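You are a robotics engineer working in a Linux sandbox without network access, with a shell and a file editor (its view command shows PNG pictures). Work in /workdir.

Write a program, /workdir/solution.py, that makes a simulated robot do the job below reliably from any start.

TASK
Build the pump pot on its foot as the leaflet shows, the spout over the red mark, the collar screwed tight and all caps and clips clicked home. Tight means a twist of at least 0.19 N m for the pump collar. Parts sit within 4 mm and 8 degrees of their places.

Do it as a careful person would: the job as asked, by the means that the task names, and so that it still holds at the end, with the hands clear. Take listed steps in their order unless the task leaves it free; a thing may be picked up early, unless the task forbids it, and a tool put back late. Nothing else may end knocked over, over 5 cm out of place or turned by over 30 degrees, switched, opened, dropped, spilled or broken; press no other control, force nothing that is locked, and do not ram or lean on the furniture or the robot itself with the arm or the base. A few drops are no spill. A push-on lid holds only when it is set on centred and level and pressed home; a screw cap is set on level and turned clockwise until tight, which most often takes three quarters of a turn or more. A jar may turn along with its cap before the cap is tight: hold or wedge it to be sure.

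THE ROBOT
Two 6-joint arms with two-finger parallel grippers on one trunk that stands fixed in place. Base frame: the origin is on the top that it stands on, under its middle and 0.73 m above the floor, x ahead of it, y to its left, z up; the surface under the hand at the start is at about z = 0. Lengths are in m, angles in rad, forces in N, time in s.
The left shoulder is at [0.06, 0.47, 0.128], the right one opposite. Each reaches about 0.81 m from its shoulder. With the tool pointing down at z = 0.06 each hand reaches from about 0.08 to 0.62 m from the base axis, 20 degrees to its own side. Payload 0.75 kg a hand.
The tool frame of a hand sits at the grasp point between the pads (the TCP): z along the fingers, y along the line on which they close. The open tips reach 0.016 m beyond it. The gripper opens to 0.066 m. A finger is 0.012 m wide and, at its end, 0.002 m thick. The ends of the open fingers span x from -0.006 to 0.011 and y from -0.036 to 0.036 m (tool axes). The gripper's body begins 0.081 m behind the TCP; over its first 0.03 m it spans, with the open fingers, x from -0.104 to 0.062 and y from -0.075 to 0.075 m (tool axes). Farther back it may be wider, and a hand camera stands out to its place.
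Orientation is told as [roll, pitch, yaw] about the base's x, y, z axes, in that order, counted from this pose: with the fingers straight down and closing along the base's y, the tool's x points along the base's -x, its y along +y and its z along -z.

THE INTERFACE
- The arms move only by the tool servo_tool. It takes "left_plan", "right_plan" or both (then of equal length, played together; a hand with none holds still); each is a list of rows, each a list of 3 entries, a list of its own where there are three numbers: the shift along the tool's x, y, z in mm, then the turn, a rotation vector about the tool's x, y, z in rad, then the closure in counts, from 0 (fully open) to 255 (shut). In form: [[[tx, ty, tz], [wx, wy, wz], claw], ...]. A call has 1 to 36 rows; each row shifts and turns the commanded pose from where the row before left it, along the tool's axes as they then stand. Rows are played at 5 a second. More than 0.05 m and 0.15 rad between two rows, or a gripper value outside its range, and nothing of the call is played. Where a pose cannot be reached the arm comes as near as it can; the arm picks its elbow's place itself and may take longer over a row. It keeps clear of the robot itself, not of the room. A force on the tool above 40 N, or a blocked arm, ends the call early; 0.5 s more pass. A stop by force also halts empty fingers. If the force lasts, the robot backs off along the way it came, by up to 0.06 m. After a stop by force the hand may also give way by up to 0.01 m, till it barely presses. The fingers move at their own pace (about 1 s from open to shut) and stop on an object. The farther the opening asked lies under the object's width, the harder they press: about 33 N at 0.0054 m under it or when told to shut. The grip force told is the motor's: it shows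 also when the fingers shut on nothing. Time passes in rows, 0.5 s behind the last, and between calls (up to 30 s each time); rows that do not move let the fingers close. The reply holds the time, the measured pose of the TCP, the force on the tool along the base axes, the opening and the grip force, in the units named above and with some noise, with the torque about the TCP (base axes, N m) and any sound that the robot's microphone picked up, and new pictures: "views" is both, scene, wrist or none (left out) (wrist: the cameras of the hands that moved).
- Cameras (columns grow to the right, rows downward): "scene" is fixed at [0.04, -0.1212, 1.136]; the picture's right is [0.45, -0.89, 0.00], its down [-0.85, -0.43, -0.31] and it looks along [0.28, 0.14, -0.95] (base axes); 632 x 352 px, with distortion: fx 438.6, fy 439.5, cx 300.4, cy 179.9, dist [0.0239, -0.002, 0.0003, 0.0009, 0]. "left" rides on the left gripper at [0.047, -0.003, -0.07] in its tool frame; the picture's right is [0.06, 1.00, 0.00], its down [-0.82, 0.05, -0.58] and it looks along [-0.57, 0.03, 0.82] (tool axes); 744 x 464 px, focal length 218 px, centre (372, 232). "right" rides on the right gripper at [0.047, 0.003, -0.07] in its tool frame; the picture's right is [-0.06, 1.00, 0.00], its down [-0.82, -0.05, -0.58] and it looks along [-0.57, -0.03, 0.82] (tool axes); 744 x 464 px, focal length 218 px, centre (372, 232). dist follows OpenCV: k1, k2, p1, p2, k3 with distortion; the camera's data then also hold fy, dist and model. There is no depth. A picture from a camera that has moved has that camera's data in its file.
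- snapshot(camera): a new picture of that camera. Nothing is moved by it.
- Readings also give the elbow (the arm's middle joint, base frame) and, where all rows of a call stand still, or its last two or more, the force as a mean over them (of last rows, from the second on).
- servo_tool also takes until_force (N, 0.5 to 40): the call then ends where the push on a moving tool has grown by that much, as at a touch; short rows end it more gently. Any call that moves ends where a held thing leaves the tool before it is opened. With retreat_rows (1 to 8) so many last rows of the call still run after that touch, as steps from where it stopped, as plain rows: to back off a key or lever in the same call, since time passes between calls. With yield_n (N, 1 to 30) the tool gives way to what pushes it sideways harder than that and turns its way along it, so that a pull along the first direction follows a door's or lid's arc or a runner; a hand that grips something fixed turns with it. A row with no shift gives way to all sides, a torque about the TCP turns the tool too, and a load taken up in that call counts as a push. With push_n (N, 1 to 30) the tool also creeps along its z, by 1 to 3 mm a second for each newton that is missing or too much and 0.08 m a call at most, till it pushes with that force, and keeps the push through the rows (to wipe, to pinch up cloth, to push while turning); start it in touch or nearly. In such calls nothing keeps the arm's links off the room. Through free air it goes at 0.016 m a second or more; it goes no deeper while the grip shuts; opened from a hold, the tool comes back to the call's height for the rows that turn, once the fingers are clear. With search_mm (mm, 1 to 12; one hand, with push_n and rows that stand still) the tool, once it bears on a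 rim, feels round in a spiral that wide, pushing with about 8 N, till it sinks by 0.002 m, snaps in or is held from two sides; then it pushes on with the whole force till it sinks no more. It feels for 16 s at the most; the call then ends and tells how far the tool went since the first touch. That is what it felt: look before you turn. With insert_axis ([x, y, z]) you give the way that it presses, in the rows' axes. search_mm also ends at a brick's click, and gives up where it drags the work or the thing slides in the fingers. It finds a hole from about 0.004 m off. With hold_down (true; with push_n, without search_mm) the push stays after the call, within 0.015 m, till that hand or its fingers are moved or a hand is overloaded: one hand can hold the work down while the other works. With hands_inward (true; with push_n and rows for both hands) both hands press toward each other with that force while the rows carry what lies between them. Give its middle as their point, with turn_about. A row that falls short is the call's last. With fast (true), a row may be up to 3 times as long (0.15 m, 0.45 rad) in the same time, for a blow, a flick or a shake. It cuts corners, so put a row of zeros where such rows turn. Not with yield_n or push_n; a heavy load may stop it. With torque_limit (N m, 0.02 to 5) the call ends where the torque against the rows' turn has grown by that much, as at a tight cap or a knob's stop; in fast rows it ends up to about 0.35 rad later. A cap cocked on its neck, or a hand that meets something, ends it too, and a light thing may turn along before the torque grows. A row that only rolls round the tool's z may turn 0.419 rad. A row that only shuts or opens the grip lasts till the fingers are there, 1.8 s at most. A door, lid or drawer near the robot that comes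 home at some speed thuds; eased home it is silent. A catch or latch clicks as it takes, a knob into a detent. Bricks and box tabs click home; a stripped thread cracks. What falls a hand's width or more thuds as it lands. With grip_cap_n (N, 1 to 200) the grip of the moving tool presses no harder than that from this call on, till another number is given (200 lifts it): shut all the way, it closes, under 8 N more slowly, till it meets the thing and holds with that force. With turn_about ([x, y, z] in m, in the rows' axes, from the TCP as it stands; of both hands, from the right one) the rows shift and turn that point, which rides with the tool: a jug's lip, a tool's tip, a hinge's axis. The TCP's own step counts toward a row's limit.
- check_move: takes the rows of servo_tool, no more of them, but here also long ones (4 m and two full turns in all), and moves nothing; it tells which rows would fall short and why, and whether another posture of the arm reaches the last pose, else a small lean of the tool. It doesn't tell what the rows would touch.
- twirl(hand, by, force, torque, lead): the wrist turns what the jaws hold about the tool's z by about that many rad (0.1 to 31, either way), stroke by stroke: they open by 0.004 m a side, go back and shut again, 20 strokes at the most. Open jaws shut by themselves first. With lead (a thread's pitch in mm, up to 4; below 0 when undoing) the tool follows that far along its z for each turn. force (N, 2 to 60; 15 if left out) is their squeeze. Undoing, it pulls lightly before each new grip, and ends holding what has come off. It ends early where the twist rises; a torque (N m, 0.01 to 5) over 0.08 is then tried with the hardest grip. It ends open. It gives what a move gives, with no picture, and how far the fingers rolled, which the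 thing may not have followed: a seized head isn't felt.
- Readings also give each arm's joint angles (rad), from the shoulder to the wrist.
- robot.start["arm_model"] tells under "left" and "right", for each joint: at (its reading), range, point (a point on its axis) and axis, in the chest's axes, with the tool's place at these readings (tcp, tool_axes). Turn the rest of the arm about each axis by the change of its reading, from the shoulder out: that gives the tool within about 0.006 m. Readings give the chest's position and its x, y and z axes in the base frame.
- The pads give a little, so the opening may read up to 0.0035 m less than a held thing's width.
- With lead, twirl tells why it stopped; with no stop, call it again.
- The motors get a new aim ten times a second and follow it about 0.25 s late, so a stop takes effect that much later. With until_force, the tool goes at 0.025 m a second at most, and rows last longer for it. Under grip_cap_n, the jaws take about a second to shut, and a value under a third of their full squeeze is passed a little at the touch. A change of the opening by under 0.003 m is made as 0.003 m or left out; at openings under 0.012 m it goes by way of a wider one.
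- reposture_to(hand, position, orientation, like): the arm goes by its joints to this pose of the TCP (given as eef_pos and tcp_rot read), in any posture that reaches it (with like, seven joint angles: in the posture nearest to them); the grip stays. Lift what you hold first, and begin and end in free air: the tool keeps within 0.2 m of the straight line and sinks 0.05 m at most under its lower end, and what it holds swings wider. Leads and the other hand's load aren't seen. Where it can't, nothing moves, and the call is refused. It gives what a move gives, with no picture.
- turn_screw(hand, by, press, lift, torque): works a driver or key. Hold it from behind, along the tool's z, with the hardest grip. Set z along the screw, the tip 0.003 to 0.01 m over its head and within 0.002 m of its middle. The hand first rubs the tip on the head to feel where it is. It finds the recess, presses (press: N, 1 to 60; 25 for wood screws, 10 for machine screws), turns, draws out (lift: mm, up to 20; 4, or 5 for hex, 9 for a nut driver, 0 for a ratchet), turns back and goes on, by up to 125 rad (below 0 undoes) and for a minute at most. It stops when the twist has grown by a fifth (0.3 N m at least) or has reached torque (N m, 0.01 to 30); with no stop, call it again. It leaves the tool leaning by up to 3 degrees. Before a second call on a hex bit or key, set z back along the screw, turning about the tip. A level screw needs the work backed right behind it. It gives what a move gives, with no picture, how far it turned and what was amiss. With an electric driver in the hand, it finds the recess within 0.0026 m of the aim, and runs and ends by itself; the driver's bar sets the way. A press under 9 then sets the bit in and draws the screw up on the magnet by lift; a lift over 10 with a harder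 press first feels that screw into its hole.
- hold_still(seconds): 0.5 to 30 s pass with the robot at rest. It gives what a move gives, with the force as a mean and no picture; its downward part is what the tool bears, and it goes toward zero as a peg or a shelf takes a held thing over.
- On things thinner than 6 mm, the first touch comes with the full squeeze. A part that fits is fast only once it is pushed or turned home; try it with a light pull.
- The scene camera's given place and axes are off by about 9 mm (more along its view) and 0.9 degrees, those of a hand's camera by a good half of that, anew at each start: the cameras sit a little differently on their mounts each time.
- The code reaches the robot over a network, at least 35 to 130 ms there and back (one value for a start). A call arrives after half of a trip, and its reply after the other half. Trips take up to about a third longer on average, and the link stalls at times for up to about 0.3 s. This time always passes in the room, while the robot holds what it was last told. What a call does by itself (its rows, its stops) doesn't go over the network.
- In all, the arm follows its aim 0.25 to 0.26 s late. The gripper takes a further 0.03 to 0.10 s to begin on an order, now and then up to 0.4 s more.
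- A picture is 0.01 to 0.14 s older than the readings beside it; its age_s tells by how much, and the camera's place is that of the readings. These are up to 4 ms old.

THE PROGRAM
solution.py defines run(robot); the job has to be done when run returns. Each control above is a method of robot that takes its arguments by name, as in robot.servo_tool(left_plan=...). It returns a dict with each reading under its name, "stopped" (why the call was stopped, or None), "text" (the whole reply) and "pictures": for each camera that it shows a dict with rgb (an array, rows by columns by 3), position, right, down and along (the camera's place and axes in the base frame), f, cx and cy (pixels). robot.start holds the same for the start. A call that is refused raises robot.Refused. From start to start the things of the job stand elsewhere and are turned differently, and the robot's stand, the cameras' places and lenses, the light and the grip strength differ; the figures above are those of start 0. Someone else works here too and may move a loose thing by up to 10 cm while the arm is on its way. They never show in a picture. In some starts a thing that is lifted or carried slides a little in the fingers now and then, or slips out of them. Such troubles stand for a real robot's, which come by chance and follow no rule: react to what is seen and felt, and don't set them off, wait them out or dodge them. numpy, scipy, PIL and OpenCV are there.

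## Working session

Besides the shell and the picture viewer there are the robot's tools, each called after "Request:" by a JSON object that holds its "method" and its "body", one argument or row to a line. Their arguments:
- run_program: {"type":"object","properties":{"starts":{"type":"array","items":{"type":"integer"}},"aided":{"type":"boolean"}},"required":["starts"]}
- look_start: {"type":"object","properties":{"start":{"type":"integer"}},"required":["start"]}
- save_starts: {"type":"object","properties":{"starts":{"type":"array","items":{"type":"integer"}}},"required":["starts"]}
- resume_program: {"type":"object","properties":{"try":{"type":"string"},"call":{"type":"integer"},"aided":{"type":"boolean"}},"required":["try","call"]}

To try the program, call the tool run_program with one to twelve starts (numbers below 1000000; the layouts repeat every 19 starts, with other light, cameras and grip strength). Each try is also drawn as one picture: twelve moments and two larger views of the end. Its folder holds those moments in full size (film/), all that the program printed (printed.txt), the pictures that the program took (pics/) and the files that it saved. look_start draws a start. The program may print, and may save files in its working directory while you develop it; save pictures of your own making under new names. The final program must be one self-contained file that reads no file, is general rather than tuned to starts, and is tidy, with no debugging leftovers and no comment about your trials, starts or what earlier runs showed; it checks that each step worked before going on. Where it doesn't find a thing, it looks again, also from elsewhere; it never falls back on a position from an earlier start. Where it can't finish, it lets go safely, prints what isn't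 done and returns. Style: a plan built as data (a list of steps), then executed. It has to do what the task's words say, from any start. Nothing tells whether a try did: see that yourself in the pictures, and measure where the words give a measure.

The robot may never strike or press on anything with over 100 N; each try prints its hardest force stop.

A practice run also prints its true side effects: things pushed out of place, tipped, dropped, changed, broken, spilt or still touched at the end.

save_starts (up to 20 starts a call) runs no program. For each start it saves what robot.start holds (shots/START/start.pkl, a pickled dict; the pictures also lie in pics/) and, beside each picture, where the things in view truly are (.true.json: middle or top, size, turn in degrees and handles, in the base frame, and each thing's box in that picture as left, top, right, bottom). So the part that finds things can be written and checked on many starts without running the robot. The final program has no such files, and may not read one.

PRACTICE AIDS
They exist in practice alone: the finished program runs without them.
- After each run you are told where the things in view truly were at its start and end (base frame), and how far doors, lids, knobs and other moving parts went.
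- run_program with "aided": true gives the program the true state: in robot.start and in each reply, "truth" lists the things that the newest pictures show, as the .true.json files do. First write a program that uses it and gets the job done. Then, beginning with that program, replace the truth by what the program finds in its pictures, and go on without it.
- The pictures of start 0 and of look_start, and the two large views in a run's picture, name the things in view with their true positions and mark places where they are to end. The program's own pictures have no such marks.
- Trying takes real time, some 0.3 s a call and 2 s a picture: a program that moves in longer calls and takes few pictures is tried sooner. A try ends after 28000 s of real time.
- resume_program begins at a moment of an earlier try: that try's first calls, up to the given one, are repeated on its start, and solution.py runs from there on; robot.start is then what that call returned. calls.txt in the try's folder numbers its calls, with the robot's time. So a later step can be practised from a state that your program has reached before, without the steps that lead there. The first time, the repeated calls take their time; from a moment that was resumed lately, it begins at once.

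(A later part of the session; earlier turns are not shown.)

```bash
cd /workdir; cat src/s6_survey.py
```

```text
# ---------------------------------------------------------------- finding things, and calibrating by them

CELL = 0.004
GRID = np.dstack(np.meshgrid(np.arange(-0.06, 0.8, CELL), np.arange(-0.74, 0.74, CELL), indexing="ij"))
TABLE = (GRID[..., 0] > 0) & (GRID[..., 0] < 0.64) & (abs(GRID[..., 1]) < 0.7)
COLOURS = {     # ranges of hue, saturation and brightness, all against the table's colour
    "yellow": ((-88, -74), (0.22, 1.8), (-1.2, 0.9)),
    "gold": ((-84, -64), (0.25, 1.8), (-1.6, 0.9)),
    "orange": ((-27, -11), (0.55, 1.5), (-1.7, 0.5)),
    "red": ((-11, 7), (0.4, 1.5), (-1.7, 0.5)),
    "blue": ((145, 168), (0.33, 1.1), (-1.3, 0.7)),
    "tan": ((-60, -40), (0.17, 0.4), (-0.8, 0.8)),
    "wood": ((-68, -48), (0.28, 0.9), (-1.2, 0.6)),
    "cream": ((-70, 25), (0.035, 0.19), (-0.8, 0.9)),
    "white": ((-999, 999), (-0.1, 0.1), (0.2, 1.3)),
    "grey": ((-999, 999), (-0.12, 0.12), (-1.2, 1.3)),
    "bright": ((-999, 999), (-0.15, 0.15), (0.08, 1.5)),
    "black": ((-999, 999), (-0.14, 0.14), (-2.4, -0.35)),
    "metal": ((-999, 999), (-0.17, 0.17), (-1.2, 1.3)),
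}
ON_TABLE = np.array([0.01, 0.01, 0.08, 0.004, 0.004, 0.0004])       # how far a thing may be off: turns and shifts
ASLANT = np.array([0.06, 0.06, 0.06, 0.003, 0.003, 0.004])
ON_POT = np.array([0.015, 0.015, 0.04, 0.0015, 0.0015, 0.001])
PERCHED = np.array([0.1, 0.1, 0.05, 0.002, 0.002, 0.005])
IN_HAND = np.array([0.03, 0.04, 0.02, 0.001, 0.0006, 0.001])
SLID = np.array([0.06, 0.25, 0.05, 0.003, 0.0008, 0.004])
SWUNG = np.array([0.003, 0.04, 0.003, 0.0012, 0.0003, 0.0012])
ARM_ERRORS = np.r_[np.full(6, 0.03), np.full(2, 0.006), np.full(3, 0.004), np.full(3, 0.01), np.full(3, 0.005)]


def shades_of(view):
    """Hue, saturation and brightness of each pixel, against those of the table nearby."""
    if view.shades is None:
        logs = np.log((view.rgb + np.float32(10)) / (view.arm.table + 10).astype(np.float32))
        warm, cool, bright = logs[..., 0] - logs[..., 1], logs[..., 2] - logs[..., 1], logs.mean(-1)
        plain = view.free * (np.hypot(warm, cool) < 0.045) * (abs(bright) < 0.55)
        light, weight = (cv2.blur(cv2.blur(a.astype(np.float32), (75, 75)), (75, 75)) for a in (bright * plain, plain))
        view.shades = np.dstack([np.degrees(np.arctan2(cool, warm)), np.hypot(warm, cool),
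                                 bright - light / (weight + 0.03)]).astype(np.float16)
    return view.shades


def likeness(shades, colour):
    """How well each pixel has that colour, from 0 to 1."""
    low, high = np.array(COLOURS[colour], np.float32).T
    squares = ((2 * shades.astype(np.float32) - low - high) / (high - low)) ** 2
    return 1 / (1 + np.square(np.square(squares)) @ np.ones(3, np.float32))


def table_colour(views):
    spots = np.c_[RANDOM.uniform((0.1, -0.35), (0.5, 0.35), (2000, 2)), np.zeros(2000)]
    pixels = [view.project(spots) for view in views]
    return np.median(np.vstack([view.sample(view.rgb, uv)[view.sees(uv)] for view, uv in zip(views, pixels)]), 0)


def evidence(view, colour):
    """A picture that is bright where a thing of that colour may be. Metal shows by its edges and glints."""
    image = likeness(shades_of(view), colour)
    if colour == "metal":
        grey = cv2.GaussianBlur(np.log(view.rgb[..., 1] + np.float32(20)), (0, 0), 0.8)
        slope = np.hypot(*np.gradient(grey))
        image = cv2.GaussianBlur(image * np.clip(slope / 0.06 - 0.15, 0, 1), (0, 0), 1.2)
    return image


def probes(shape, rest, colour):
    """Points on top of a shape that lies in that pose, and points just beside it."""
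    above = apply(inv(rest), UP / 2)
    on = shape.edges(above, shape.radius / 10)[0] if colour == "metal" else shape.wire(shape.radius / 10)
    on = RANDOM.permutation(on[~shape.hides(above, on + 0.002 * unit(above))])
    off = RANDOM.uniform(shape.low - 0.015, shape.high + 0.015, (5000, 3))
    off = apply(rest, off[abs(shape.distance(off) - 0.012) < 0.004])
    off = off[(off[:, 2] > 0) & ~shape.hides(above * 10, apply(inv(rest), off * [1, 1, 0]))]
    return apply(rest, on[:80]), off[:80]


def score_maps(views, colour, patterns):
    """For each pattern of probes, at each cell of the grid: how much more evidence there is on them than off."""
    images = [np.dstack([evidence(view, colour) * view.free, view.free]).astype(np.float32) for view in views]
    layers = {}

    def layer(k):
        total = np.zeros(GRID.shape, np.float32)
        plane = np.array([[0, CELL, GRID[0, 0, 0]], [CELL, 0, GRID[0, 0, 1]], [0, 0, k * CELL], [0, 0, 1]])
        for view, image in zip(views, images):
            lens = np.array([[view.f, 0, view.centre[0]], [0, view.f, view.centre[1]], [0, 0, 1]])
            H = lens @ inv(view.T)[:3] @ plane
            depth = H[2, 0] * np.arange(GRID.shape[1]) + H[2, 1] * np.arange(len(GRID))[:, None] + H[2, 2]
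            weight = (depth > 0.03) / (1 + (depth / 0.4) ** 2)
            total += cv2.warpPerspective(image, H, GRID.shape[1::-1], flags=cv2.WARP_INVERSE_MAP) * weight[..., None]
        return total[..., 0] / (total[..., 1] + 0.15)

    def mean_at(points):
        total = 0
        for i, j, k in np.rint(points / CELL).astype(int):
            layers[k] = layers[k] if k in layers else layer(k)
            total = total + np.roll(layers[k], (-i, -j), (0, 1))
        return total / len(points)

    return np.array([mean_at(on) - mean_at(off) for on, off in patterns])


def best_views(views, shape, T, count=4):
    """The pictures that show most of a shape at T."""
    points = apply(T, shape.points)
    worth = [view.sees(view.project(points)).mean() ** 2 / (0.1 + norm(view.T[:3, 3] - points.mean(0))) for view in views]
    return [views[k] for k in np.argsort(worth)[::-1][:count] if worth[k] > 0.1]


def match(shape, colour, T, views, spread, frame=None, others=()):
    """Fits a shape, and tells also how much of what shows of it has the colour."""
    found, shares = fit(shape, T, views, spread, frame, others), [np.zeros(15)]
    for view in views:
        _, uv, normals, _ = view.outline(shape, found.T, others)
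        if len(uv):
            inside = uv[:, None] + normals[:, None] * np.array([[-2.5], [-1], [0.5]])
            shares.append(likeness(view.pick(shades_of(view), inside), colour).max(1))
    found.colour = np.concatenate(shares).mean()
    return found


def search(part, rests, views, region, riders):
    """The best fit of a part that lies in one of these poses on a cell of the region, under its riders."""
    spins = [turn(Z, np.arange(24 if tilt_of(rest) > 0.1 or part.spins < 3 else 1) * np.pi / 12) for rest in rests]
    poses, scores = [spun @ rest for rest, turns in zip(rests, spins) for spun in turns], 0
    for colour in (part.colour,) + part.cues:
        patterns = [probes(part.shape, rest, colour) for rest in rests]
        scores += region * score_maps(views, colour, [(apply(spun, on), apply(spun, off))
                                                      for (on, off), turns in zip(patterns, spins) for spun in turns])
    best, worth, top, play = Fit(shift()), 0, scores.max(), 0.003 + 0.08 * part.shape.radius
    for attempt in range(30):
        if not scores.max() > 0.45 * top > 0 or attempt > 5 and best.quality > 0.45:
            break
        k, i, j = np.unravel_index(scores.argmax(), scores.shape)
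        T = shift(*GRID[i, j]) @ poses[k]
        found = match(part.shape, part.colour, T, best_views(views, part.shape, T), [0.01, 0.01, 0.13, play, play, 0.0005],
                      others=[(shape, T @ at) for shape, at in riders])
        if found.quality * scores.max() ** 0.5 > worth:
            best, worth = found, found.quality * scores.max() ** 0.5
        alike = [norm(untwist(inv(poses[k]) @ other)[:3]) < 0.3 for other in poses]
        scores[np.array(alike)[:, None, None] & (norm(GRID - GRID[i, j]) < 2.5 * play)] = 0
    return best


def right_way_round(part, T, views, others=()):
    """The pose of a part that looks much the same when it is turned, or lies at a slant on something else."""
    views, middle = best_views(views, part.shape, T, 6), shift(*part.shape.middle)
    if part.key:
        key, body = Shape(blocks=[block * 1000 for block in part.shape.blocks]), Shape(part.shape.profile * 1000)
        fits = [match(key, part.key, T @ spun, views, [1e-4, 1e-4, 0.1, 3e-4, 3e-4, 3e-4], T, [(body, T), *others])
                for spun in turn(Z, np.arange(24) * np.pi / 12)]
    elif part.keyed:
        halves = [np.eye(4)] + [middle @ turn(axis, np.pi) @ inv(middle) for axis in (X, Y, Z)]
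        fits = [match(part.shape, part.colour, T @ half, views, ON_TABLE, others=others) for half in halves]
    else:
        fits = [match(part.shape, part.colour, T, views, spread, others=others) for spread in (ON_TABLE, ASLANT)]
        fits[1].match *= 0.88
    return max(fits, key=lambda found: found.quality).T


def groove_offset(view, T):
    """How far the grooves of a jacket at T lie above its middle, by a picture from the side; a list of one, or none."""
    eye, length = apply(inv(T), view.T[:3, 3]), PARTS["steel jacket"].shape.high[2]
    angles = np.arctan2(eye[1], eye[0]) + np.linspace(-0.7, 0.7, 60)[:, None]
    zs = np.arange(-0.006, length + 0.006, 0.00025)
    uv = view.project(apply(T, np.dstack(np.broadcast_arrays(0.054 * np.cos(angles), 0.054 * np.sin(angles), zs))))
    lines = np.log(view.sample(view.rgb, uv)[view.sees(uv).all(1)] + np.float32(30))
    if len(lines) < 15 or abs(eye[2] - length / 2) > 0.7 * norm(eye[:2]):
        return []
    change = norm(np.gradient(lines, axis=1)).mean(0)

    def peak(values, near, floor):
        values = values * (abs(zs - near) < 0.0045)
        return np.average(zs, weights=np.maximum(values - floor * values.max(), 1e-12))

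    grooves = peak(np.convolve(change, np.ones(57), "same"), length / 2, 0.93)
    return [grooves - (peak(change, 0, 0.6) + peak(change, length, 0.6)) / 2]


def finger_sightings(arm, views):
    """Places an arm's camera by the fingers that it sees; gives where points of them show."""
    in_tool = [copy(view) for view in views]
    for view in in_tool:
        view.T, view.own, view.free = arm.lens(), [], np.ones_like(view.free)
    view = in_tool[0]
    T = fit(fingertips(view.width), np.eye(4), in_tool, [0.015] * 3 + [0.005] * 3, arm.lens()).T
    arm.errors[11:] = untwist(inv(arm.mount) @ inv(T) @ arm.lens())
    points = np.array([(x, side * (view.width / 2 + y), z)
                       for side in (-1, 1) for x, y, z in ((0.003, 0, 0.016), (0, 0.012, -0.03))])
    return [(view, None, point, view.project(apply(T, point))) for point in points]


def rough_sightings(name, views):
    """Where a thing of a rare colour shows in each picture, while the pictures do not yet agree."""
    part = PARTS[name]
    pattern = [probes(part.shape, shift(), part.colour)]
    maps = np.array([score_maps([view], part.colour, pattern)[0] for view in views]) * TABLE
    votes = sum(cv2.dilate(cv2.blur(scores, (3, 3)), np.ones((15, 15), np.uint8)) for scores in maps)
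    spot = GRID.reshape(-1, 2)[cv2.blur(votes, (15, 15)).argmax()]
    maps = (maps * (norm(GRID - spot) < 0.05)).reshape(len(views), -1)
    return [(view, name, np.r_[spot, part.shape.middle[2]],
             view.project(np.r_[GRID.reshape(-1, 2)[scores.argmax()], part.shape.middle[2]]))
            for view, scores in zip(views, maps) if scores.max() > 0.6 * maps.max()]


def calibrate(arms, sightings, blur):
    """Finds the errors of the arms, and the places of things, that explain where the things show in the pictures.

    A sighting is (view, name, point, pixel); the point of a fingertip, which has no name, is in the tool's frame.
    """
    names = sorted({name for _, name, _, _ in sightings if name})
    groups = []
    for arm in arms:
        own = [(view.q, names.index(name) if name else -1, point, (pixel - view.centre) / view.f)
               for view, name, point, pixel in sightings if view.arm is arm]
        groups.append([np.array(column) for column in zip(*own)])

    def misses(x):
        moves = np.pad(x[34:].reshape(-1, 2), ((0, 1), (0, 1)))
        found = []
        for arm, errors, (qs, which, points, rays) in zip(arms, x[:34].reshape(2, 17), groups):
            cameras = np.where((which < 0)[:, None, None], np.eye(4), arm.tool(qs, errors)) @ arm.lens(errors)
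            local = ((points + moves[which] - cameras[:, :3, 3])[:, None] @ cameras[:, :3, :3])[:, 0]
            miss = (local[:, :2] / local[:, 2:] - rays) / (blur / np.maximum(local[:, 2:], 0.15))
            found.append((miss / (1 + (miss ** 2).sum(1, keepdims=True) / 4) ** 0.4).ravel())
        return np.concatenate(found + [x[:34] / np.tile(ARM_ERRORS, 2)])

    x = least_squares(misses, np.r_[arms[0].errors, arms[1].errors, np.zeros(2 * len(names))], x_scale=0.01,
                      max_nfev=30).x
    arms[0].errors, arms[1].errors = x[:34].reshape(2, 17)
    moves = dict(zip(names, x[34:].reshape(-1, 2)))
    return {name: point[:2] + moves[name] for _, name, point, _ in sightings if name}


SURVEY = np.array([[0.4, 0.2, 1.2, 0.5, 1.6, 1.5], [0.1, 0.0, 1.5, 0.6, 1.6, 1.4], [0.0, -0.7, 2.1, 0.4, 1.4, 2.2],
                   [1.1, 0.1, 1.5, -0.6, 1.5, 1.6], [1.2, 0.4, 1.0, 0.4, 1.8, 1.2], [1.5, 0.6, 0.8, -0.7, 1.7, -1.1],
                   [0.7, -0.1, 1.5, -0.4, 1.9, -1.7], [0.5, -0.6, 2.2, -0.6, 1.6, -1.6],
                   [0.1, -0.2, 1.7, -0.3, 1.6, -1.5]])      # postures from which an arm sees its side of the table
LANDMARKS = ("neck seal", "liner seat", "trim band", "press cap", "ball ring")
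ROUND = LANDMARKS + ("pivot cap", "foot", "push plate", "bottom pan", "shoulder", "bellows", "collar")
THINGS = ROUND + ("handle holder", "glass liner", "steel jacket", "riser stand", "riser tube", "spout", "spring")
AREA = Shape([(0, 0), (110, 0), (110, 100), (0, 100)])      # where a thing is looked for that has been moved
SURE = 0.33     # the least quality of a fit that counts as having found a thing


class Eyes:
    """Takes the pictures, and keeps the scene up to date by them."""

    def __init__(self, scene):
        self.scene = scene

    def look(self, arm):
        picture = arm.play([arm.aim], views="wrist")["pictures"][arm.side]
        other = self.scene.other(arm)
        balls = [np.column_stack(one.balls(one.q, hand_balls(one.width))) for one in (arm, other)]
        return View(picture, arm, np.vstack([balls[0][:4], balls[1]]) + [0, 0, 0, 0.003])

    def look_round(self, arms, stray=0.0):
        views = []
        for arm in arms:
            self.scene.park(self.scene.other(arm))
            for q in SURVEY + RANDOM.uniform(-stray, stray, SURVEY.shape):
                if self.scene.clearance(arm, q[None], self.scene.load(arm)) > 0.01:
                    self.scene.go(arm, q)
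                    views.append(self.look(arm))
            self.scene.park(arm)
            views.append(self.look(arm))
        return views

    def look_at(self, shape, T, taken=(), but=(), slants=(0, 1.1), square_to=UP * 0):
        """A close picture of a shape at T, from another side than those taken already.

        The slants are the least and the most angle from straight above; it may be asked to look square to an axis.
        """
        scene, target, choices = self.scene, apply(T, shape.middle), []
        things = [(other, inv(at) @ T) for other, at in scene.things(but) + scene.room[1:]
                  if norm(apply(at, other.middle) - target) < other.radius + 0.12]
        heading, slant, roll = RANDOM.uniform((0, slants[0], 0), (2 * np.pi, slants[1], 2 * np.pi), (3000, 3)).T
        tools = shift(*target) @ turn(Z, heading) @ turn(Y, np.pi - slant) @ turn(Z, roll)
        tools = np.array([tool @ shift(0.03, 0, -shape.radius - RANDOM.uniform(0.06, 0.2)) for tool in tools])
        for arm in [arm for arm in scene.arms if arm not in scene.held]:
            qs = arm.joints(tools[abs(unit((tools @ arm.lens())[:, :3, 3] - target) @ square_to) < 0.3][:600])
            qs = qs[(qs[:, 4] > 0.4) & (qs[:, 2] > 0.6)]
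            for q in qs[scene.clearance(arm, qs, scene.load(arm)) > 0.029][:40] if len(qs) else []:
                eye = (arm.tool(q) @ arm.lens())[:3, 3]
                local = apply(inv(T), eye)
                points = shape.edges(local, shape.radius / 4)[0]
                hidden = np.any([other.hides(apply(into, local), apply(into, points + unit(local - points) * 0.002))
                                 for other, into in things] + [np.zeros(len(points))], 0)
                fresh = min([norm(unit(eye - target) - unit(view.T[:3, 3] - target)) for view in taken] + [0.9])
                choices.append(((1 - hidden.mean()) * (0.2 + fresh) / norm(eye - target) - 0.15 * norm(q - arm.q), arm, q))
        for _, arm, q in sorted(choices, key=lambda choice: -choice[0])[:3]:
            with suppress(NoWay):
                scene.go(arm, q)
                return self.look(arm)
        raise NoWay("no camera gets a view of that place")

    def locate(self, name, views, spread, colour=None):
        """Measures a thing where it is thought to be."""
        scene, part = self.scene, PARTS[name]
        held = [(PARTS[other].shape, arm.tool() @ inv(grasp)) for arm, (other, grasp) in scene.held.items()]
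        return match(part.shape, colour or part.colour, scene.at[name], views, spread,
                     others=scene.things([name, *scene.doubts]) + held)

    def tell_ends(self, name):
        """Finds out which end of the jacket is its top: the one that its grooves lie nearer to."""
        scene, shape, views, offsets = self.scene, PARTS[name].shape, [], []
        while len(views) < 6 and (len(offsets) < 2 or abs(np.sum(offsets)) < 0.0014):
            views.append(self.look_at(shape, scene.at[name], views, [name], (0, 1.5), scene.at[name][:3, 2]))
            found = self.locate(name, views[-1:], ON_TABLE)
            if found.quality < 0.7 * SURE and not offsets:
                scene.doubts.add(name)
                raise Trouble(f"the {name} is not where it was")
            offsets += np.clip(groove_offset(views[-1].without(views[-1].own), found.T), -0.0012, 0.0012).tolist()
        log('grooves', np.array(offsets) * 1e3)  # DEV
        if np.sum(offsets) < 0:
            scene.at[name] = scene.at[name] @ end_for_end(shape.high[2] * 1000)[0]

    def measure_hold(self, view):
        """Measures how the part sits in the hand, which it may have slid in; gives how well the edges match."""
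        name, grasp = self.scene.held[view.arm]
        pad = view.tool @ shift(*PAD)

        def swung(angle, spread=SLID):
            T = pad @ turn(Y, angle) @ inv(grasp @ shift(*PAD))
            return match(PARTS[name].shape, PARTS[name].colour, T, [view], spread, pad, self.scene.things())

        firm, slid = swung(0, IN_HAND), swung(0)
        if slid.quality < 0.45:
            slid = max(slid, *map(swung, (-0.6, -0.4, -0.2, 0.2, 0.4, 0.6)), key=lambda found: found.quality)
        found = slid if slid.quality > 1.15 * firm.quality else firm
        if found.match > 0.25:
            self.scene.held[view.arm] = name, inv(found.T) @ view.tool
        return found.match

    def measure_swing(self, arm, on):
        """Has the other hand measure the held part against the pot, from the side that its own camera does not show."""
        scene, watcher = self.scene, self.scene.other(arm)
        name, grasp = scene.held[arm]
        part, T = PARTS[name], arm.tool() @ inv(grasp)
        views = [self.look(watcher)] if abs(watcher.q - watcher.home)[:3].max() > 0.1 else []
        for attempt in range(2):
            if attempt or not views:
                views.append(self.look_at(PARTS[on].shape, scene.at[on], views, [on], (0.8, 1.5), T[:3, 0]))
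            view, pot = views[-1], self.locate(on, views[-1:], ON_POT)
            view.T = shift(*(scene.at[on] - pot.T)[:3, 3]) @ view.T
            found = match(part.shape, part.colour, T, [view], SWUNG, arm.tool() @ shift(*PAD), scene.things())
            if min(pot.quality, found.quality) > SURE and found.count > 60:
                scene.held[arm] = name, inv(found.T) @ arm.tool()
                return

    def measure_seat(self, name, goal, highest, views):
        """Measures a part that has been let go: at its goal, or caught anywhere up to that far above it."""
        part = PARTS[name]

        def tried(T, spread=PERCHED):
            self.scene.at[name] = T
            found = self.locate(name, views, spread, "grey" if part.colour == "white" else None)    # in the shade
            found.match *= found.count / (found.count + 15) * (1 if spread is ON_POT else 0.83)
            return found

        fits = [tried(goal, ON_POT), tried(goal)]
        if fits[0].quality < 0.6:
            lean = turn(X, min(0.013 / part.shape.high[0], 0.45))
            fits += [tried(shift(z=height) @ goal) for height in np.arange(0.008, highest + 0.006, 0.008)]
            fits += [tried(shift(z=highest - 0.01) @ goal @ spun @ lean) for spun in turn(Z, np.arange(8) * np.pi / 4)]
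        found = max(fits, key=lambda found: found.quality)
        self.scene.at[name] = found.T
        return found

    def review(self, view, but):
        """Doubts the things on the table that ought to show well in a picture and do not."""
        scene = self.scene
        for name in set(THINGS) - {but, *scene.pot} - scene.doubts & set(scene.at):
            shape, T = PARTS[name].shape, scene.at[name]
            if norm(T[:3, 3] - view.T[:3, 3]) < 0.5 and view.sees(view.project(apply(T, shape.points))).mean() > 0.5:
                found = self.locate(name, [view], ON_TABLE)
                if found.count > 50 and found.quality < 0.85 * SURE:
                    scene.doubts.add(name)

    def find(self, name, views, region, rests=None, along=()):
        """Searches a region for a thing and those that go along with it, in the pictures less what else is known."""
        scene, part = self.scene, PARTS[name]
        others = scene.things([name, *along, *scene.doubts])
        known = [thing for thing in scene.fixtures() if thing[0] not in (ROOM, UNSEEN)] + others
        riders = [(PARTS[one].shape, inv(scene.at[name]) @ scene.at[one]) for one in along if one != name]
        cells = np.c_[GRID[region], np.full(region.sum(), 0.01)]
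        region = region.copy()
        region[region] = np.min([shape.distance(apply(inv(T), cells))
                                 for shape, T in scene.fixtures() if shape is not UNSEEN], 0) > 0.01
        found = search(part, rests or part.rests, [view.without(known + view.own) for view in views], region, riders)
        if found.quality > SURE and (part.keyed or tilt_of(found.T) > 0.1):
            found.T = right_way_round(part, found.T, views, others)
        return found

    def calibrate_by(self, sightings, blurs, views):
        for blur in blurs:
            places = calibrate(self.scene.arms, sightings, blur)
        for view in views:
            view.orient()
        for name, place in places.items():
            self.scene.at[name] = pose(turn(Z, yaw_of(self.scene.at.get(name, shift())))[:3, :3], np.r_[place, 0])

    def sightings(self, names, views, play):
        """Where each of these upright things shows in each picture."""
        found = []
        for name in names:
            shape, T = PARTS[name].shape, self.scene.at[name]
            for view in best_views(views, shape, T, 12):
                seen = self.locate(name, [view], [1e-3] * 3 + [play] * 3)
                if seen.match > 0.4 and seen.colour > 0.4 and norm(view.T[:3, 3] - T[:3, 3]) < 0.55:
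                    found.append((view, name, apply(T, np.r_[0, 0, shape.middle[2]]),
                                  view.project(apply(seen.T, np.r_[0, 0, shape.middle[2]]))))
        return found

    def survey(self, views):
        """Calibrates the arms by the pictures and finds the things in them."""
        scene, fingers = self.scene, []
        for arm in scene.arms:
            own = [view for view in views if view.arm is arm]
            fingers += finger_sightings(arm, own[:6])
            for view in own:
                view.orient()
            arm.table = table_colour(own)
        bare = [view.without(view.own) for view in views]
        self.calibrate_by(fingers + sum((rough_sightings(name, bare) for name in LANDMARKS), []), (0.01, 0.003), views)
        for play in (0.006, 0.002):
            self.calibrate_by(fingers + self.sightings(LANDMARKS, views, play), (play / 2, play / 4), views)
        shelf = self.find("shelf", views, TABLE & (GRID[..., 0] > 0.45) & (abs(GRID[..., 1]) < 0.3))
        if shelf.quality < 0.15:
            raise Trouble("the shelf with the leaflet is not to be seen")
        scene.at["shelf"], scene.room = shelf.T, [(ROOM, shelf.T), (LEAFLET, shelf.T)]
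        for name in THINGS:
            found = self.find(name, views, TABLE)
            self.note(name, found.T)
            if found.quality < SURE:
                scene.doubts.add(name)
            if name == ROUND[-1]:
                sightings = self.sightings([one for one in ROUND if one not in scene.doubts], views, 0.002)
                self.calibrate_by(fingers + sightings, (0.001, 0.0005), views)

    def note(self, name, T):
        self.scene.at[name] = T
        self.scene.doubts.discard(name)
        if name == "handle holder" and "handle" not in self.scene.pot:
            self.note("handle", T @ shift(z=0.007))

    def find_again(self, name):
        """Looks for a thing round where it was, then over the whole table; tells whether it is found."""
        scene, views = self.scene, []
        if name not in scene.doubts:
            return True
        for arm in scene.held:
            scene.park(arm)
        if name in scene.pot:       # the pot is known by its widest part
            marker = [one for one in ("foot", "bottom pan", "trim band") if one in scene.pot][-1]
            along, rests = scene.pot, [shift(z=scene.at[marker][2, 3])]
        elif name == "handle" and norm((scene.at[name] - scene.at["handle holder"])[:3, 3]) < 0.015:
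            marker, along, rests = "handle holder", [name], None
        else:
            marker, along, rests = name, [], PARTS[name].rests + PARTS[name].fallen
        last = scene.at[marker]
        for reach in (0.14, np.inf):
            if reach < 1:
                for _ in range(3):
                    views.append(self.look_at(AREA, shift(*last[:2, 3]), views, along, (0, 0.6)))
            else:
                views += self.look_round([arm for arm in scene.arms if arm not in scene.held], 0.15)
            found = self.locate(marker, views[:3], ON_TABLE)
            if found.quality < 1.4 * SURE:
                found = self.find(marker, views, TABLE & (norm(GRID - last[:2, 3]) < reach), rests, along)
            if found.quality > SURE:
                break
        else:
            return False
        scene.doubts.discard(name)
        if name in scene.pot:
            scene.move_pot(shift(*(found.T - last)[:2, 3]))
            for one in {"foot", "shoulder"} & set(scene.pot) if norm((found.T - last)[:2, 3]) > 0.005 else ():
                scene.at[one] = right_way_round(PARTS[one], scene.at[one], views, scene.things([one]))
        else:
            self.note(marker, found.T)
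        return True
```

```bash
cd /workdir; cat src/s5_plan.py
```

```text
# ---------------------------------------------------------------- where things are, and ways between them

BACK_OFF = 0.055        # how far behind a grasp the hand comes in from and goes back to
RISE = 0.04             # from how high a part is set down on the table
ROOMY = 0.016           # how much wider than a part the fingers come in
PALM_ROOM = 0.19        # how far the robot keeps a hand from the foot of its own arm
STROKE = 5              # the length of a stroke round the collar, in 24ths of a turn
MAST = Shape([(0, 0), (50, 0), (50, 50), (42, 62), (38, 105), (0, 105)],
             [box(-26, 26, -26, 26, 95, 96) + box(-260, -100, -60, 60, 699, 700)])
ARM_BASE = Shape([(0, 0), (105, 0), (105, 22), (75, 22), (75, 85), (62, 185), (0, 185)])
LEAFLET = Shape(blocks=[[(x, y, z) for x, z in ((9, 124), (9, 138), (160, 400), (210, 400), (210, 124)) for y in (-224, 224)]])
ROOM = Shape(blocks=[box(205, 400, -1200, 1200, 0, 900), box(95, 210, -600, 560, 0, 80), box(-70, 210, -1200, -655, 0, 450),
                     box(-700, 0, -1200, -745, 0, 300), box(-195, -135, -750, -660, 0, 145),
                     box(-700, 210, 600, 1200, 0, 60), box(-260, 210, 620, 1200, 0, 260),
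                     box(-700, 210, 760, 1200, 0, 450)])      # wall, cartons and the neighbours' things, from the shelf
UNSEEN = Shape(blocks=[box(-100, 900, -900, 900, 0, 150), box(-100, 900, 660, 900, 0, 450), box(-100, 900, -900, -660, 0, 450),
                       [(x, y, z) for x, z in ((470, 140), (620, 400), (900, 400), (900, 140)) for y in (-300, 400)]])


@dataclass
class Hold:
    """A way to hold a part at one place."""
    arm: Arm
    grasp: np.ndarray       # the tool in the part's frame
    width: float
    cost: float
    alike: np.ndarray       # the part as the hand takes it, in the frame of the part as it lies
    room: float             # how much wider than the part the fingers come in


def opening_for(width, room):
    return min(width + room, FULL_OPEN)


def best_of(costs, count):
    """The indices of the lowest finite costs."""
    return [np.unravel_index(k, costs.shape) for k in costs.argsort(None)[:count] if np.isfinite(costs.flat[k])]


class Scene:
    def __init__(self, arms):
        self.arms = arms
        self.at = {}        # the pose of each thing that is known and in no hand
        self.held = {}      # arm: (name of the part, the tool in the part's frame)
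        self.room = [(UNSEEN, shift())]
        self.pot = ["foot"]     # the parts that have been put together
        self.doubts = set()     # the things that may not be where they are thought to be
        self.slack = 0.0        # how much of the room that a hand is given round a grasp may be done without

    def other(self, arm):
        return self.arms[arm is self.arms[0]]

    def things(self, but=()):
        return [(PARTS[name].shape, T) for name, T in self.at.items() if name not in but]

    def fixtures(self):
        bases = [(ARM_BASE, shift(*(arm.shoulder + arm.errors[8:11])[:2])) for arm in self.arms]
        return bases + [(MAST, shift())] + self.room

    def move_pot(self, motion):
        for name in self.pot:
            self.at[name] = motion @ self.at[name]

    def load(self, arm):
        """Balls in the tool's frame for the hand as it is, with what it holds."""
        balls = hand_balls(arm.width)
        if arm in self.held:
            name, grasp = self.held[arm]
            points = apply(inv(grasp), PARTS[name].shape.points)
            balls = np.vstack([balls, np.c_[points, np.zeros(len(points))]])
        return balls

    def clearance(self, arm, q, in_hand, things=None, mind_other=True, most=0.03):
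        """The gap between an arm and all else for each row of joint angles, as far as it is under most."""
        middles, radii = arm.balls(q, in_hand)
        gaps = np.minimum(middles[..., 2] - radii, most)
        gaps[:, :4] = most
        corner0, corner1 = middles.min((0, 1)), middles.max((0, 1))
        for shape, T in self.fixtures() + (self.things() if things is None else things):
            middle = apply(T, shape.middle)
            if norm(middle - np.clip(middle, corner0, corner1)) < shape.radius + most + 0.06:
                local = apply(inv(T), middles)
                near = np.maximum(shape.low - local, local - shape.high).max(-1) < radii + most
                near[:, :4] &= shape is not ARM_BASE
                gaps[near] = np.minimum(gaps[near], shape.distance(local[near]) - radii[np.nonzero(near)[1]])
        own = norm(middles[:, 10:, None] - middles[:, None, :3]).min(-1) - radii[10:] - 0.04
        gaps[:, 10:] = np.minimum(gaps[:, 10:], own)
        palm = (arm.tool(q) @ (-0.013, 0, -0.074, 1))[:, :3] - arm.shoulder * [1, 1, 0.48]
        gaps[:, 0] = np.minimum(np.hypot(norm(palm[:, :2]), np.maximum(palm[:, 2], 0)) - PALM_ROOM, most)
        if mind_other:
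            other = self.other(arm)
            centres, sizes = other.balls(other.q, self.load(other))
            near = norm(centres - np.clip(centres, corner0, corner1)) < sizes + most + 0.06
            for centre, size in zip(centres[near], sizes[near]):
                gaps = np.minimum(gaps, norm(middles - centre) - radii - size)
        return gaps.min(1)

    def route(self, arm, goal, margin=0.02):
        """Waypoints from where the arm is to the goal that keep clear of everything: ways grow from both ends."""
        in_hand = self.load(arm)
        ends = np.array([arm.q, goal])
        end_gaps, end_tools, care = self.clearance(arm, ends, in_hand), arm.tool(ends), 1.0

        def has_room(qs):
            away = norm(arm.tool(qs)[:, None, :3, 3] - end_tools[:, :3, 3])
            needed = np.minimum((end_gaps - 0.002 + 0.15 * care * away).min(1), margin * (0.4 + 0.6 * care))
            return self.clearance(arm, qs, in_hand) > needed

        def is_clear(a, b):
            path = np.linspace(a, b, int(abs(a - b) @ [3, 3, 2, 1, 1, 1] / 0.15) + 3)
            return all(has_room(path[k::3]).all() for k in range(3))

        if is_clear(*ends):
            return [goal]
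        ways = [[arm.q]], [[goal]]
        for attempt in range(500):
            wild, care = min(attempt / 40, 1.0), np.clip(1.5 - attempt / 120, 0.1, 1)
            own, others = ways[::1 if attempt % 2 else -1]
            way = own[int(len(own) * RANDOM.uniform() ** 0.6)]
            T = arm.tool(way[-1])
            moves = (UP * RANDOM.uniform(0, 0.12, (12, 1)) + RANDOM.normal(0, 0.05 * wild, (12, 3))
                     + unit((arm.shoulder - T[:3, 3]) * [1, 1, 0]) * RANDOM.uniform(0, 0.1 * wild, (12, 1)))
            vias = arm.joints(np.array([shift(*move) @ T for move in moves * RANDOM.uniform(0.3, 1.2)]))
            if RANDOM.uniform() < 0.4 * wild:
                toward = arm.home if RANDOM.uniform() < 0.5 else others[0][0]
                vias = way[-1] + (toward - way[-1]) * RANDOM.uniform(0, 1, (12, 6)) * RANDOM.uniform(0.2, 1)
            vias = vias[np.isfinite(vias).all(1)]
            via = next((via for via in vias[has_room(vias)][:2] if is_clear(way[-1], via)), None) if len(vias) else None
            if via is None:
                continue
            own.append(way + [via])
            for other in sorted(others, key=lambda other: norm(other[-1] - via))[:2]:
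                if is_clear(via, other[-1]):
                    path = (own[-1] + other[::-1])[::1 if attempt % 2 else -1]
                    for k in range(len(path) - 2, 0, -1):
                        if is_clear(path[k - 1], path[k + 1]):
                            del path[k]
                    return path[1:]
        raise NoWay(f"the {arm.side} arm has no free way")

    def way_out(self, arm):
        """Where the hand has most room to go with what it has just picked up: straight up, or back as it came."""
        T, back = arm.tool(), -arm.tool()[:3, 2]
        moves = [unit(UP + back * share) * 0.035 for share in (0, 1, 4)]
        qs = [arm.joints(np.array([shift(*move * share) @ T for share in (0.4, 0.7, 1)])) for move in moves]
        gaps = [-1 if np.isnan(q).any() else self.clearance(arm, q, self.load(arm), most=0.015).sum() for q in qs]
        return shift(*moves[np.argmax(gaps)]) @ T

    def go(self, arm, q):
        arm.travel(self.route(arm, q), 0.7 if arm in self.held else 1.0)

    def park(self, arm):
        if abs(arm.q - arm.home)[:3].max() > 0.1:
            self.go(arm, arm.home)

    def rate(self, arm, tools, width, way, things, slack=0.0):
        """The cost of each tool pose, with the ways from it back along the fingers and by the given shift."""
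        flat = tools.reshape(-1, 4, 4)
        qs = arm.joints(np.array([flat, flat @ shift(z=-BACK_OFF), shift(*way) @ flat, flat @ shift(z=-0.02),
                                  shift(z=way[2] / 2) @ flat]))
        q = qs[0]
        strain = (3 * np.exp(-(qs[..., 4] / 0.3) ** 2) + 2 * np.exp((JOINT_LOW[2] - qs[..., 2]) / 0.25)).max(0)
        cost = strain + 0.15 * q[:, 3] ** 2 + 0.04 * q[:, 5] ** 2 + 5 * np.maximum(abs(qs - q).max((0, 2)) - 0.6, 0)
        cost += sum(5 * (norm(q - barred) < 0.4) for barred in arm.barred)
        cost, gap = np.nan_to_num(cost, nan=np.inf), np.full(len(q), np.inf)
        for station in qs:
            live = np.isfinite(cost) & (gap > 0)
            if live.any():
                gap[live] = np.minimum(gap[live], self.clearance(arm, station[live], hand_balls(width), things, False,
                                                                 0.012) + slack + self.slack)
        return np.where(gap > 0, cost + 0.004 / (abs(gap) + 0.002), np.inf).reshape(tools.shape[:-2])

    def rate_grasps(self, arm, name, T, way, room, alike=np.eye(4)):
        """The cost of each grasp of a part at T, with the fingers that much wider than the part."""
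        part = PARTS[name]
        costs = np.empty(part.grasps.shape[:2])
        things = self.things([name]) + [(part.shape, T)]
        for width in np.unique(part.widths):
            kinds = part.widths == width
            costs[kinds] = self.rate(arm, T @ alike @ part.grasps[kinds], opening_for(width, room), way, things)
        return costs + 0.6 * part.slants[:, None] ** 2

    def best_hold(self, name, arm, taking, setting=np.zeros((1, 1)), alike=np.eye(4), room=ROOMY):
        """The cheapest grasp that does at both ends, by their costs."""
        part = PARTS[name]
        total = taking + (setting if part.keyed else setting.min(1, keepdims=True))
        kind, spin = np.unravel_index(total.argmin(), total.shape)
        return Hold(arm, part.grasps[kind, spin], part.widths[kind], total[kind, spin], alike, room)

    def turned_to_suit(self, arm, goal, way):
        """The goal of the held part, turned about its axis as suits the arm best."""
        name, grasp = self.held[arm]
        part = PARTS[name]
        goals = goal @ turn(Z, np.arange(1 if part.keyed else part.spins) * 2 * np.pi / part.spins)
        costs = self.rate(arm, goals @ grasp, opening_for(arm.width, 0.006), way, self.things(), 0.003)
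        if not np.isfinite(costs.min()):
            raise NoRoom(f"the hand has no room to set the {name} down")
        moves = np.array([untwist(inv(arm.tool()) @ T) for T in goals @ grasp])
        return goals[(costs + 20 * norm(moves[:, :3]) * (norm((arm.tool() @ inv(grasp) - goal)[:2, 3]) < 0.02)).argmin()]

    def lying_on(self, name):
        """The loose part, if any, that lies across this one."""
        shape = PARTS[name].shape
        for other, T in self.at.items():
            if other != name and other not in self.pot and PARTS[other].pinches and name not in self.pot:
                points = apply(T, PARTS[other].shape.wire(0.005))
                if T[:3, 2] @ UP < 0.9 and min(shape.distance(apply(inv(shift(z=z) @ self.at[name]), points)).min()
                                               for z in (0.005, 0.01, 0.02)) < 0:
                    return other
        return None

    def screwing_holds(self):
        """A grasp on the tower, and one on the collar for the other hand from which it is free to make a stroke."""
        shoulder, collar = self.at["shoulder"], self.at["collar"]
        tower, part, pairs = PARTS["tower"], PARTS["collar"], []
        for arm in self.arms:
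            helper = self.other(arm)
            holding = self.rate(helper, shoulder @ tower.grasps, FULL_OPEN, UP * 0, self.things())
            turning = self.rate_grasps(arm, "collar", collar, UP * 0.02, 0.006)
            turning = np.max([np.roll(turning, k, 1) for k in range(STROKE + 1)], 0)
            for kind, spin in best_of(turning, 12):
                grasps = part.grasps[kind, np.arange(spin, spin - STROKE - 1, -1)]
                qs = arm.joints(collar @ grasps)
                if not abs(np.diff(qs, axis=0)).max() < 0.8:
                    continue
                middles, radii = arm.balls(qs, hand_balls(FULL_OPEN))
                for index in best_of(holding, 30):
                    centres, sizes = helper.balls(helper.joints(shoulder @ tower.grasps[index]), hand_balls(FULL_OPEN))
                    gap = (norm(middles[:, :, None] - centres) - radii[:, None] - sizes).min()
                    if gap > 0.004:
                        pairs.append((turning[kind, spin] + holding[index] + 0.02 / gap,
                                      Hold(helper, tower.grasps[index], tower.widths[0], 0, np.eye(4), ROOMY),
                                      Hold(arm, grasps[0], part.widths[0], 0, np.eye(4), ROOMY)))
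        if not pairs:
            raise Trouble("the hands have no room to screw the collar on")
        return min(pairs, key=lambda pair: pair[0])[1:]

    def free_spots(self, name, rest, count):
        """Poses in which the part can be put on the table, with room round it, where both arms reach."""
        part = PARTS[name]
        spots = np.c_[RANDOM.uniform((0.12, -0.3), (0.42, 0.3), (600, 2)), np.full(600, 0.006)]
        angles = RANDOM.uniform(0, 2 * np.pi, 600)
        outline = apply(rest, part.shape.points[::len(part.shape.points) // 40 + 1])
        points = (outline @ turn(Z, -angles)[:, :3, :3] + spots[:, None]).reshape(-1, 3)
        room = np.full(len(points), 0.05)
        for shape, T in self.fixtures() + self.things([name]):
            near = norm(points - apply(T, shape.middle)) < shape.radius + 0.05
            room[near] = np.minimum(room[near], shape.distance(apply(inv(T), points[near])))
            if shape.radius < part.shape.radius:
                room.reshape(600, -1)[norm(spots - T[:3, 3]) < norm(outline[:, :2]).max()] = 0
        room = room.reshape(600, -1).min(1)
        order = np.argsort(0.06 * abs(spots[:, 1]) - room + RANDOM.uniform(0, 0.02, 600))
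        return [shift(*spots[k, :2]) @ turn(Z, angles[k]) @ rest for k in order if room[k] > 0.01][:count]

    def next_move(self, name, stages, goal=None, ways=None):
        """How to take a part, and where to set it down if it has no goal or no one grasp brings it there.

        The list of stages gathers the places that lead on to the goal: (place, costs of the grasps, further cost).
        """
        part, starts = PARTS[name], []
        for alike in (np.eye(4),) + part.alike:
            room = ROOMY + 2 * norm(apply(alike, UP * part.shape.high[2])[:2])
            starts += [(arm, alike, room, 40 * (room - ROOMY)
                        + self.rate_grasps(arm, name, self.at[name], UP * part.rise, room, alike)) for arm in self.arms]

        def best_of_stages(starts):
            return min(((hold.cost * (1 if stop is None else 0.5) + further, hold, stop)
                        for arm, alike, room, first in starts for stop, costs, further in stages
                        for hold in [self.best_hold(name, arm, first, costs[arm], alike, room)]),
                       key=lambda move: move[0], default=(np.inf, None, None))

        if goal is not None and not stages:
            stages.append((None, {arm: self.rate_grasps(arm, name, goal, way, 0.008) + part.weak
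                                  for arm, way in ways.items()}, 0))
        for good_enough in (4.5, 12, 1e9) if not part.tippy or self.slack > 0.005 else ():
            for rest in part.rests:
                for spot in self.free_spots(name, rest, 16) if best_of_stages(starts)[0] > good_enough else []:
                    there = {arm: self.rate_grasps(arm, name, spot, UP * RISE, ROOMY) for arm in self.arms}
                    onward = best_of_stages([(arm, np.eye(4), ROOMY, there[arm]) for arm in self.arms])[0]
                    if goal is None or np.isfinite(onward):
                        stages.append((spot, there, 1 + (0 if goal is None else onward)))
        cost, hold, stop = best_of_stages(starts)
        if not np.isfinite(cost):
            self.slack += 0.002
            raise Trouble(f"no hand can take the {name}")
        return hold, stop
```

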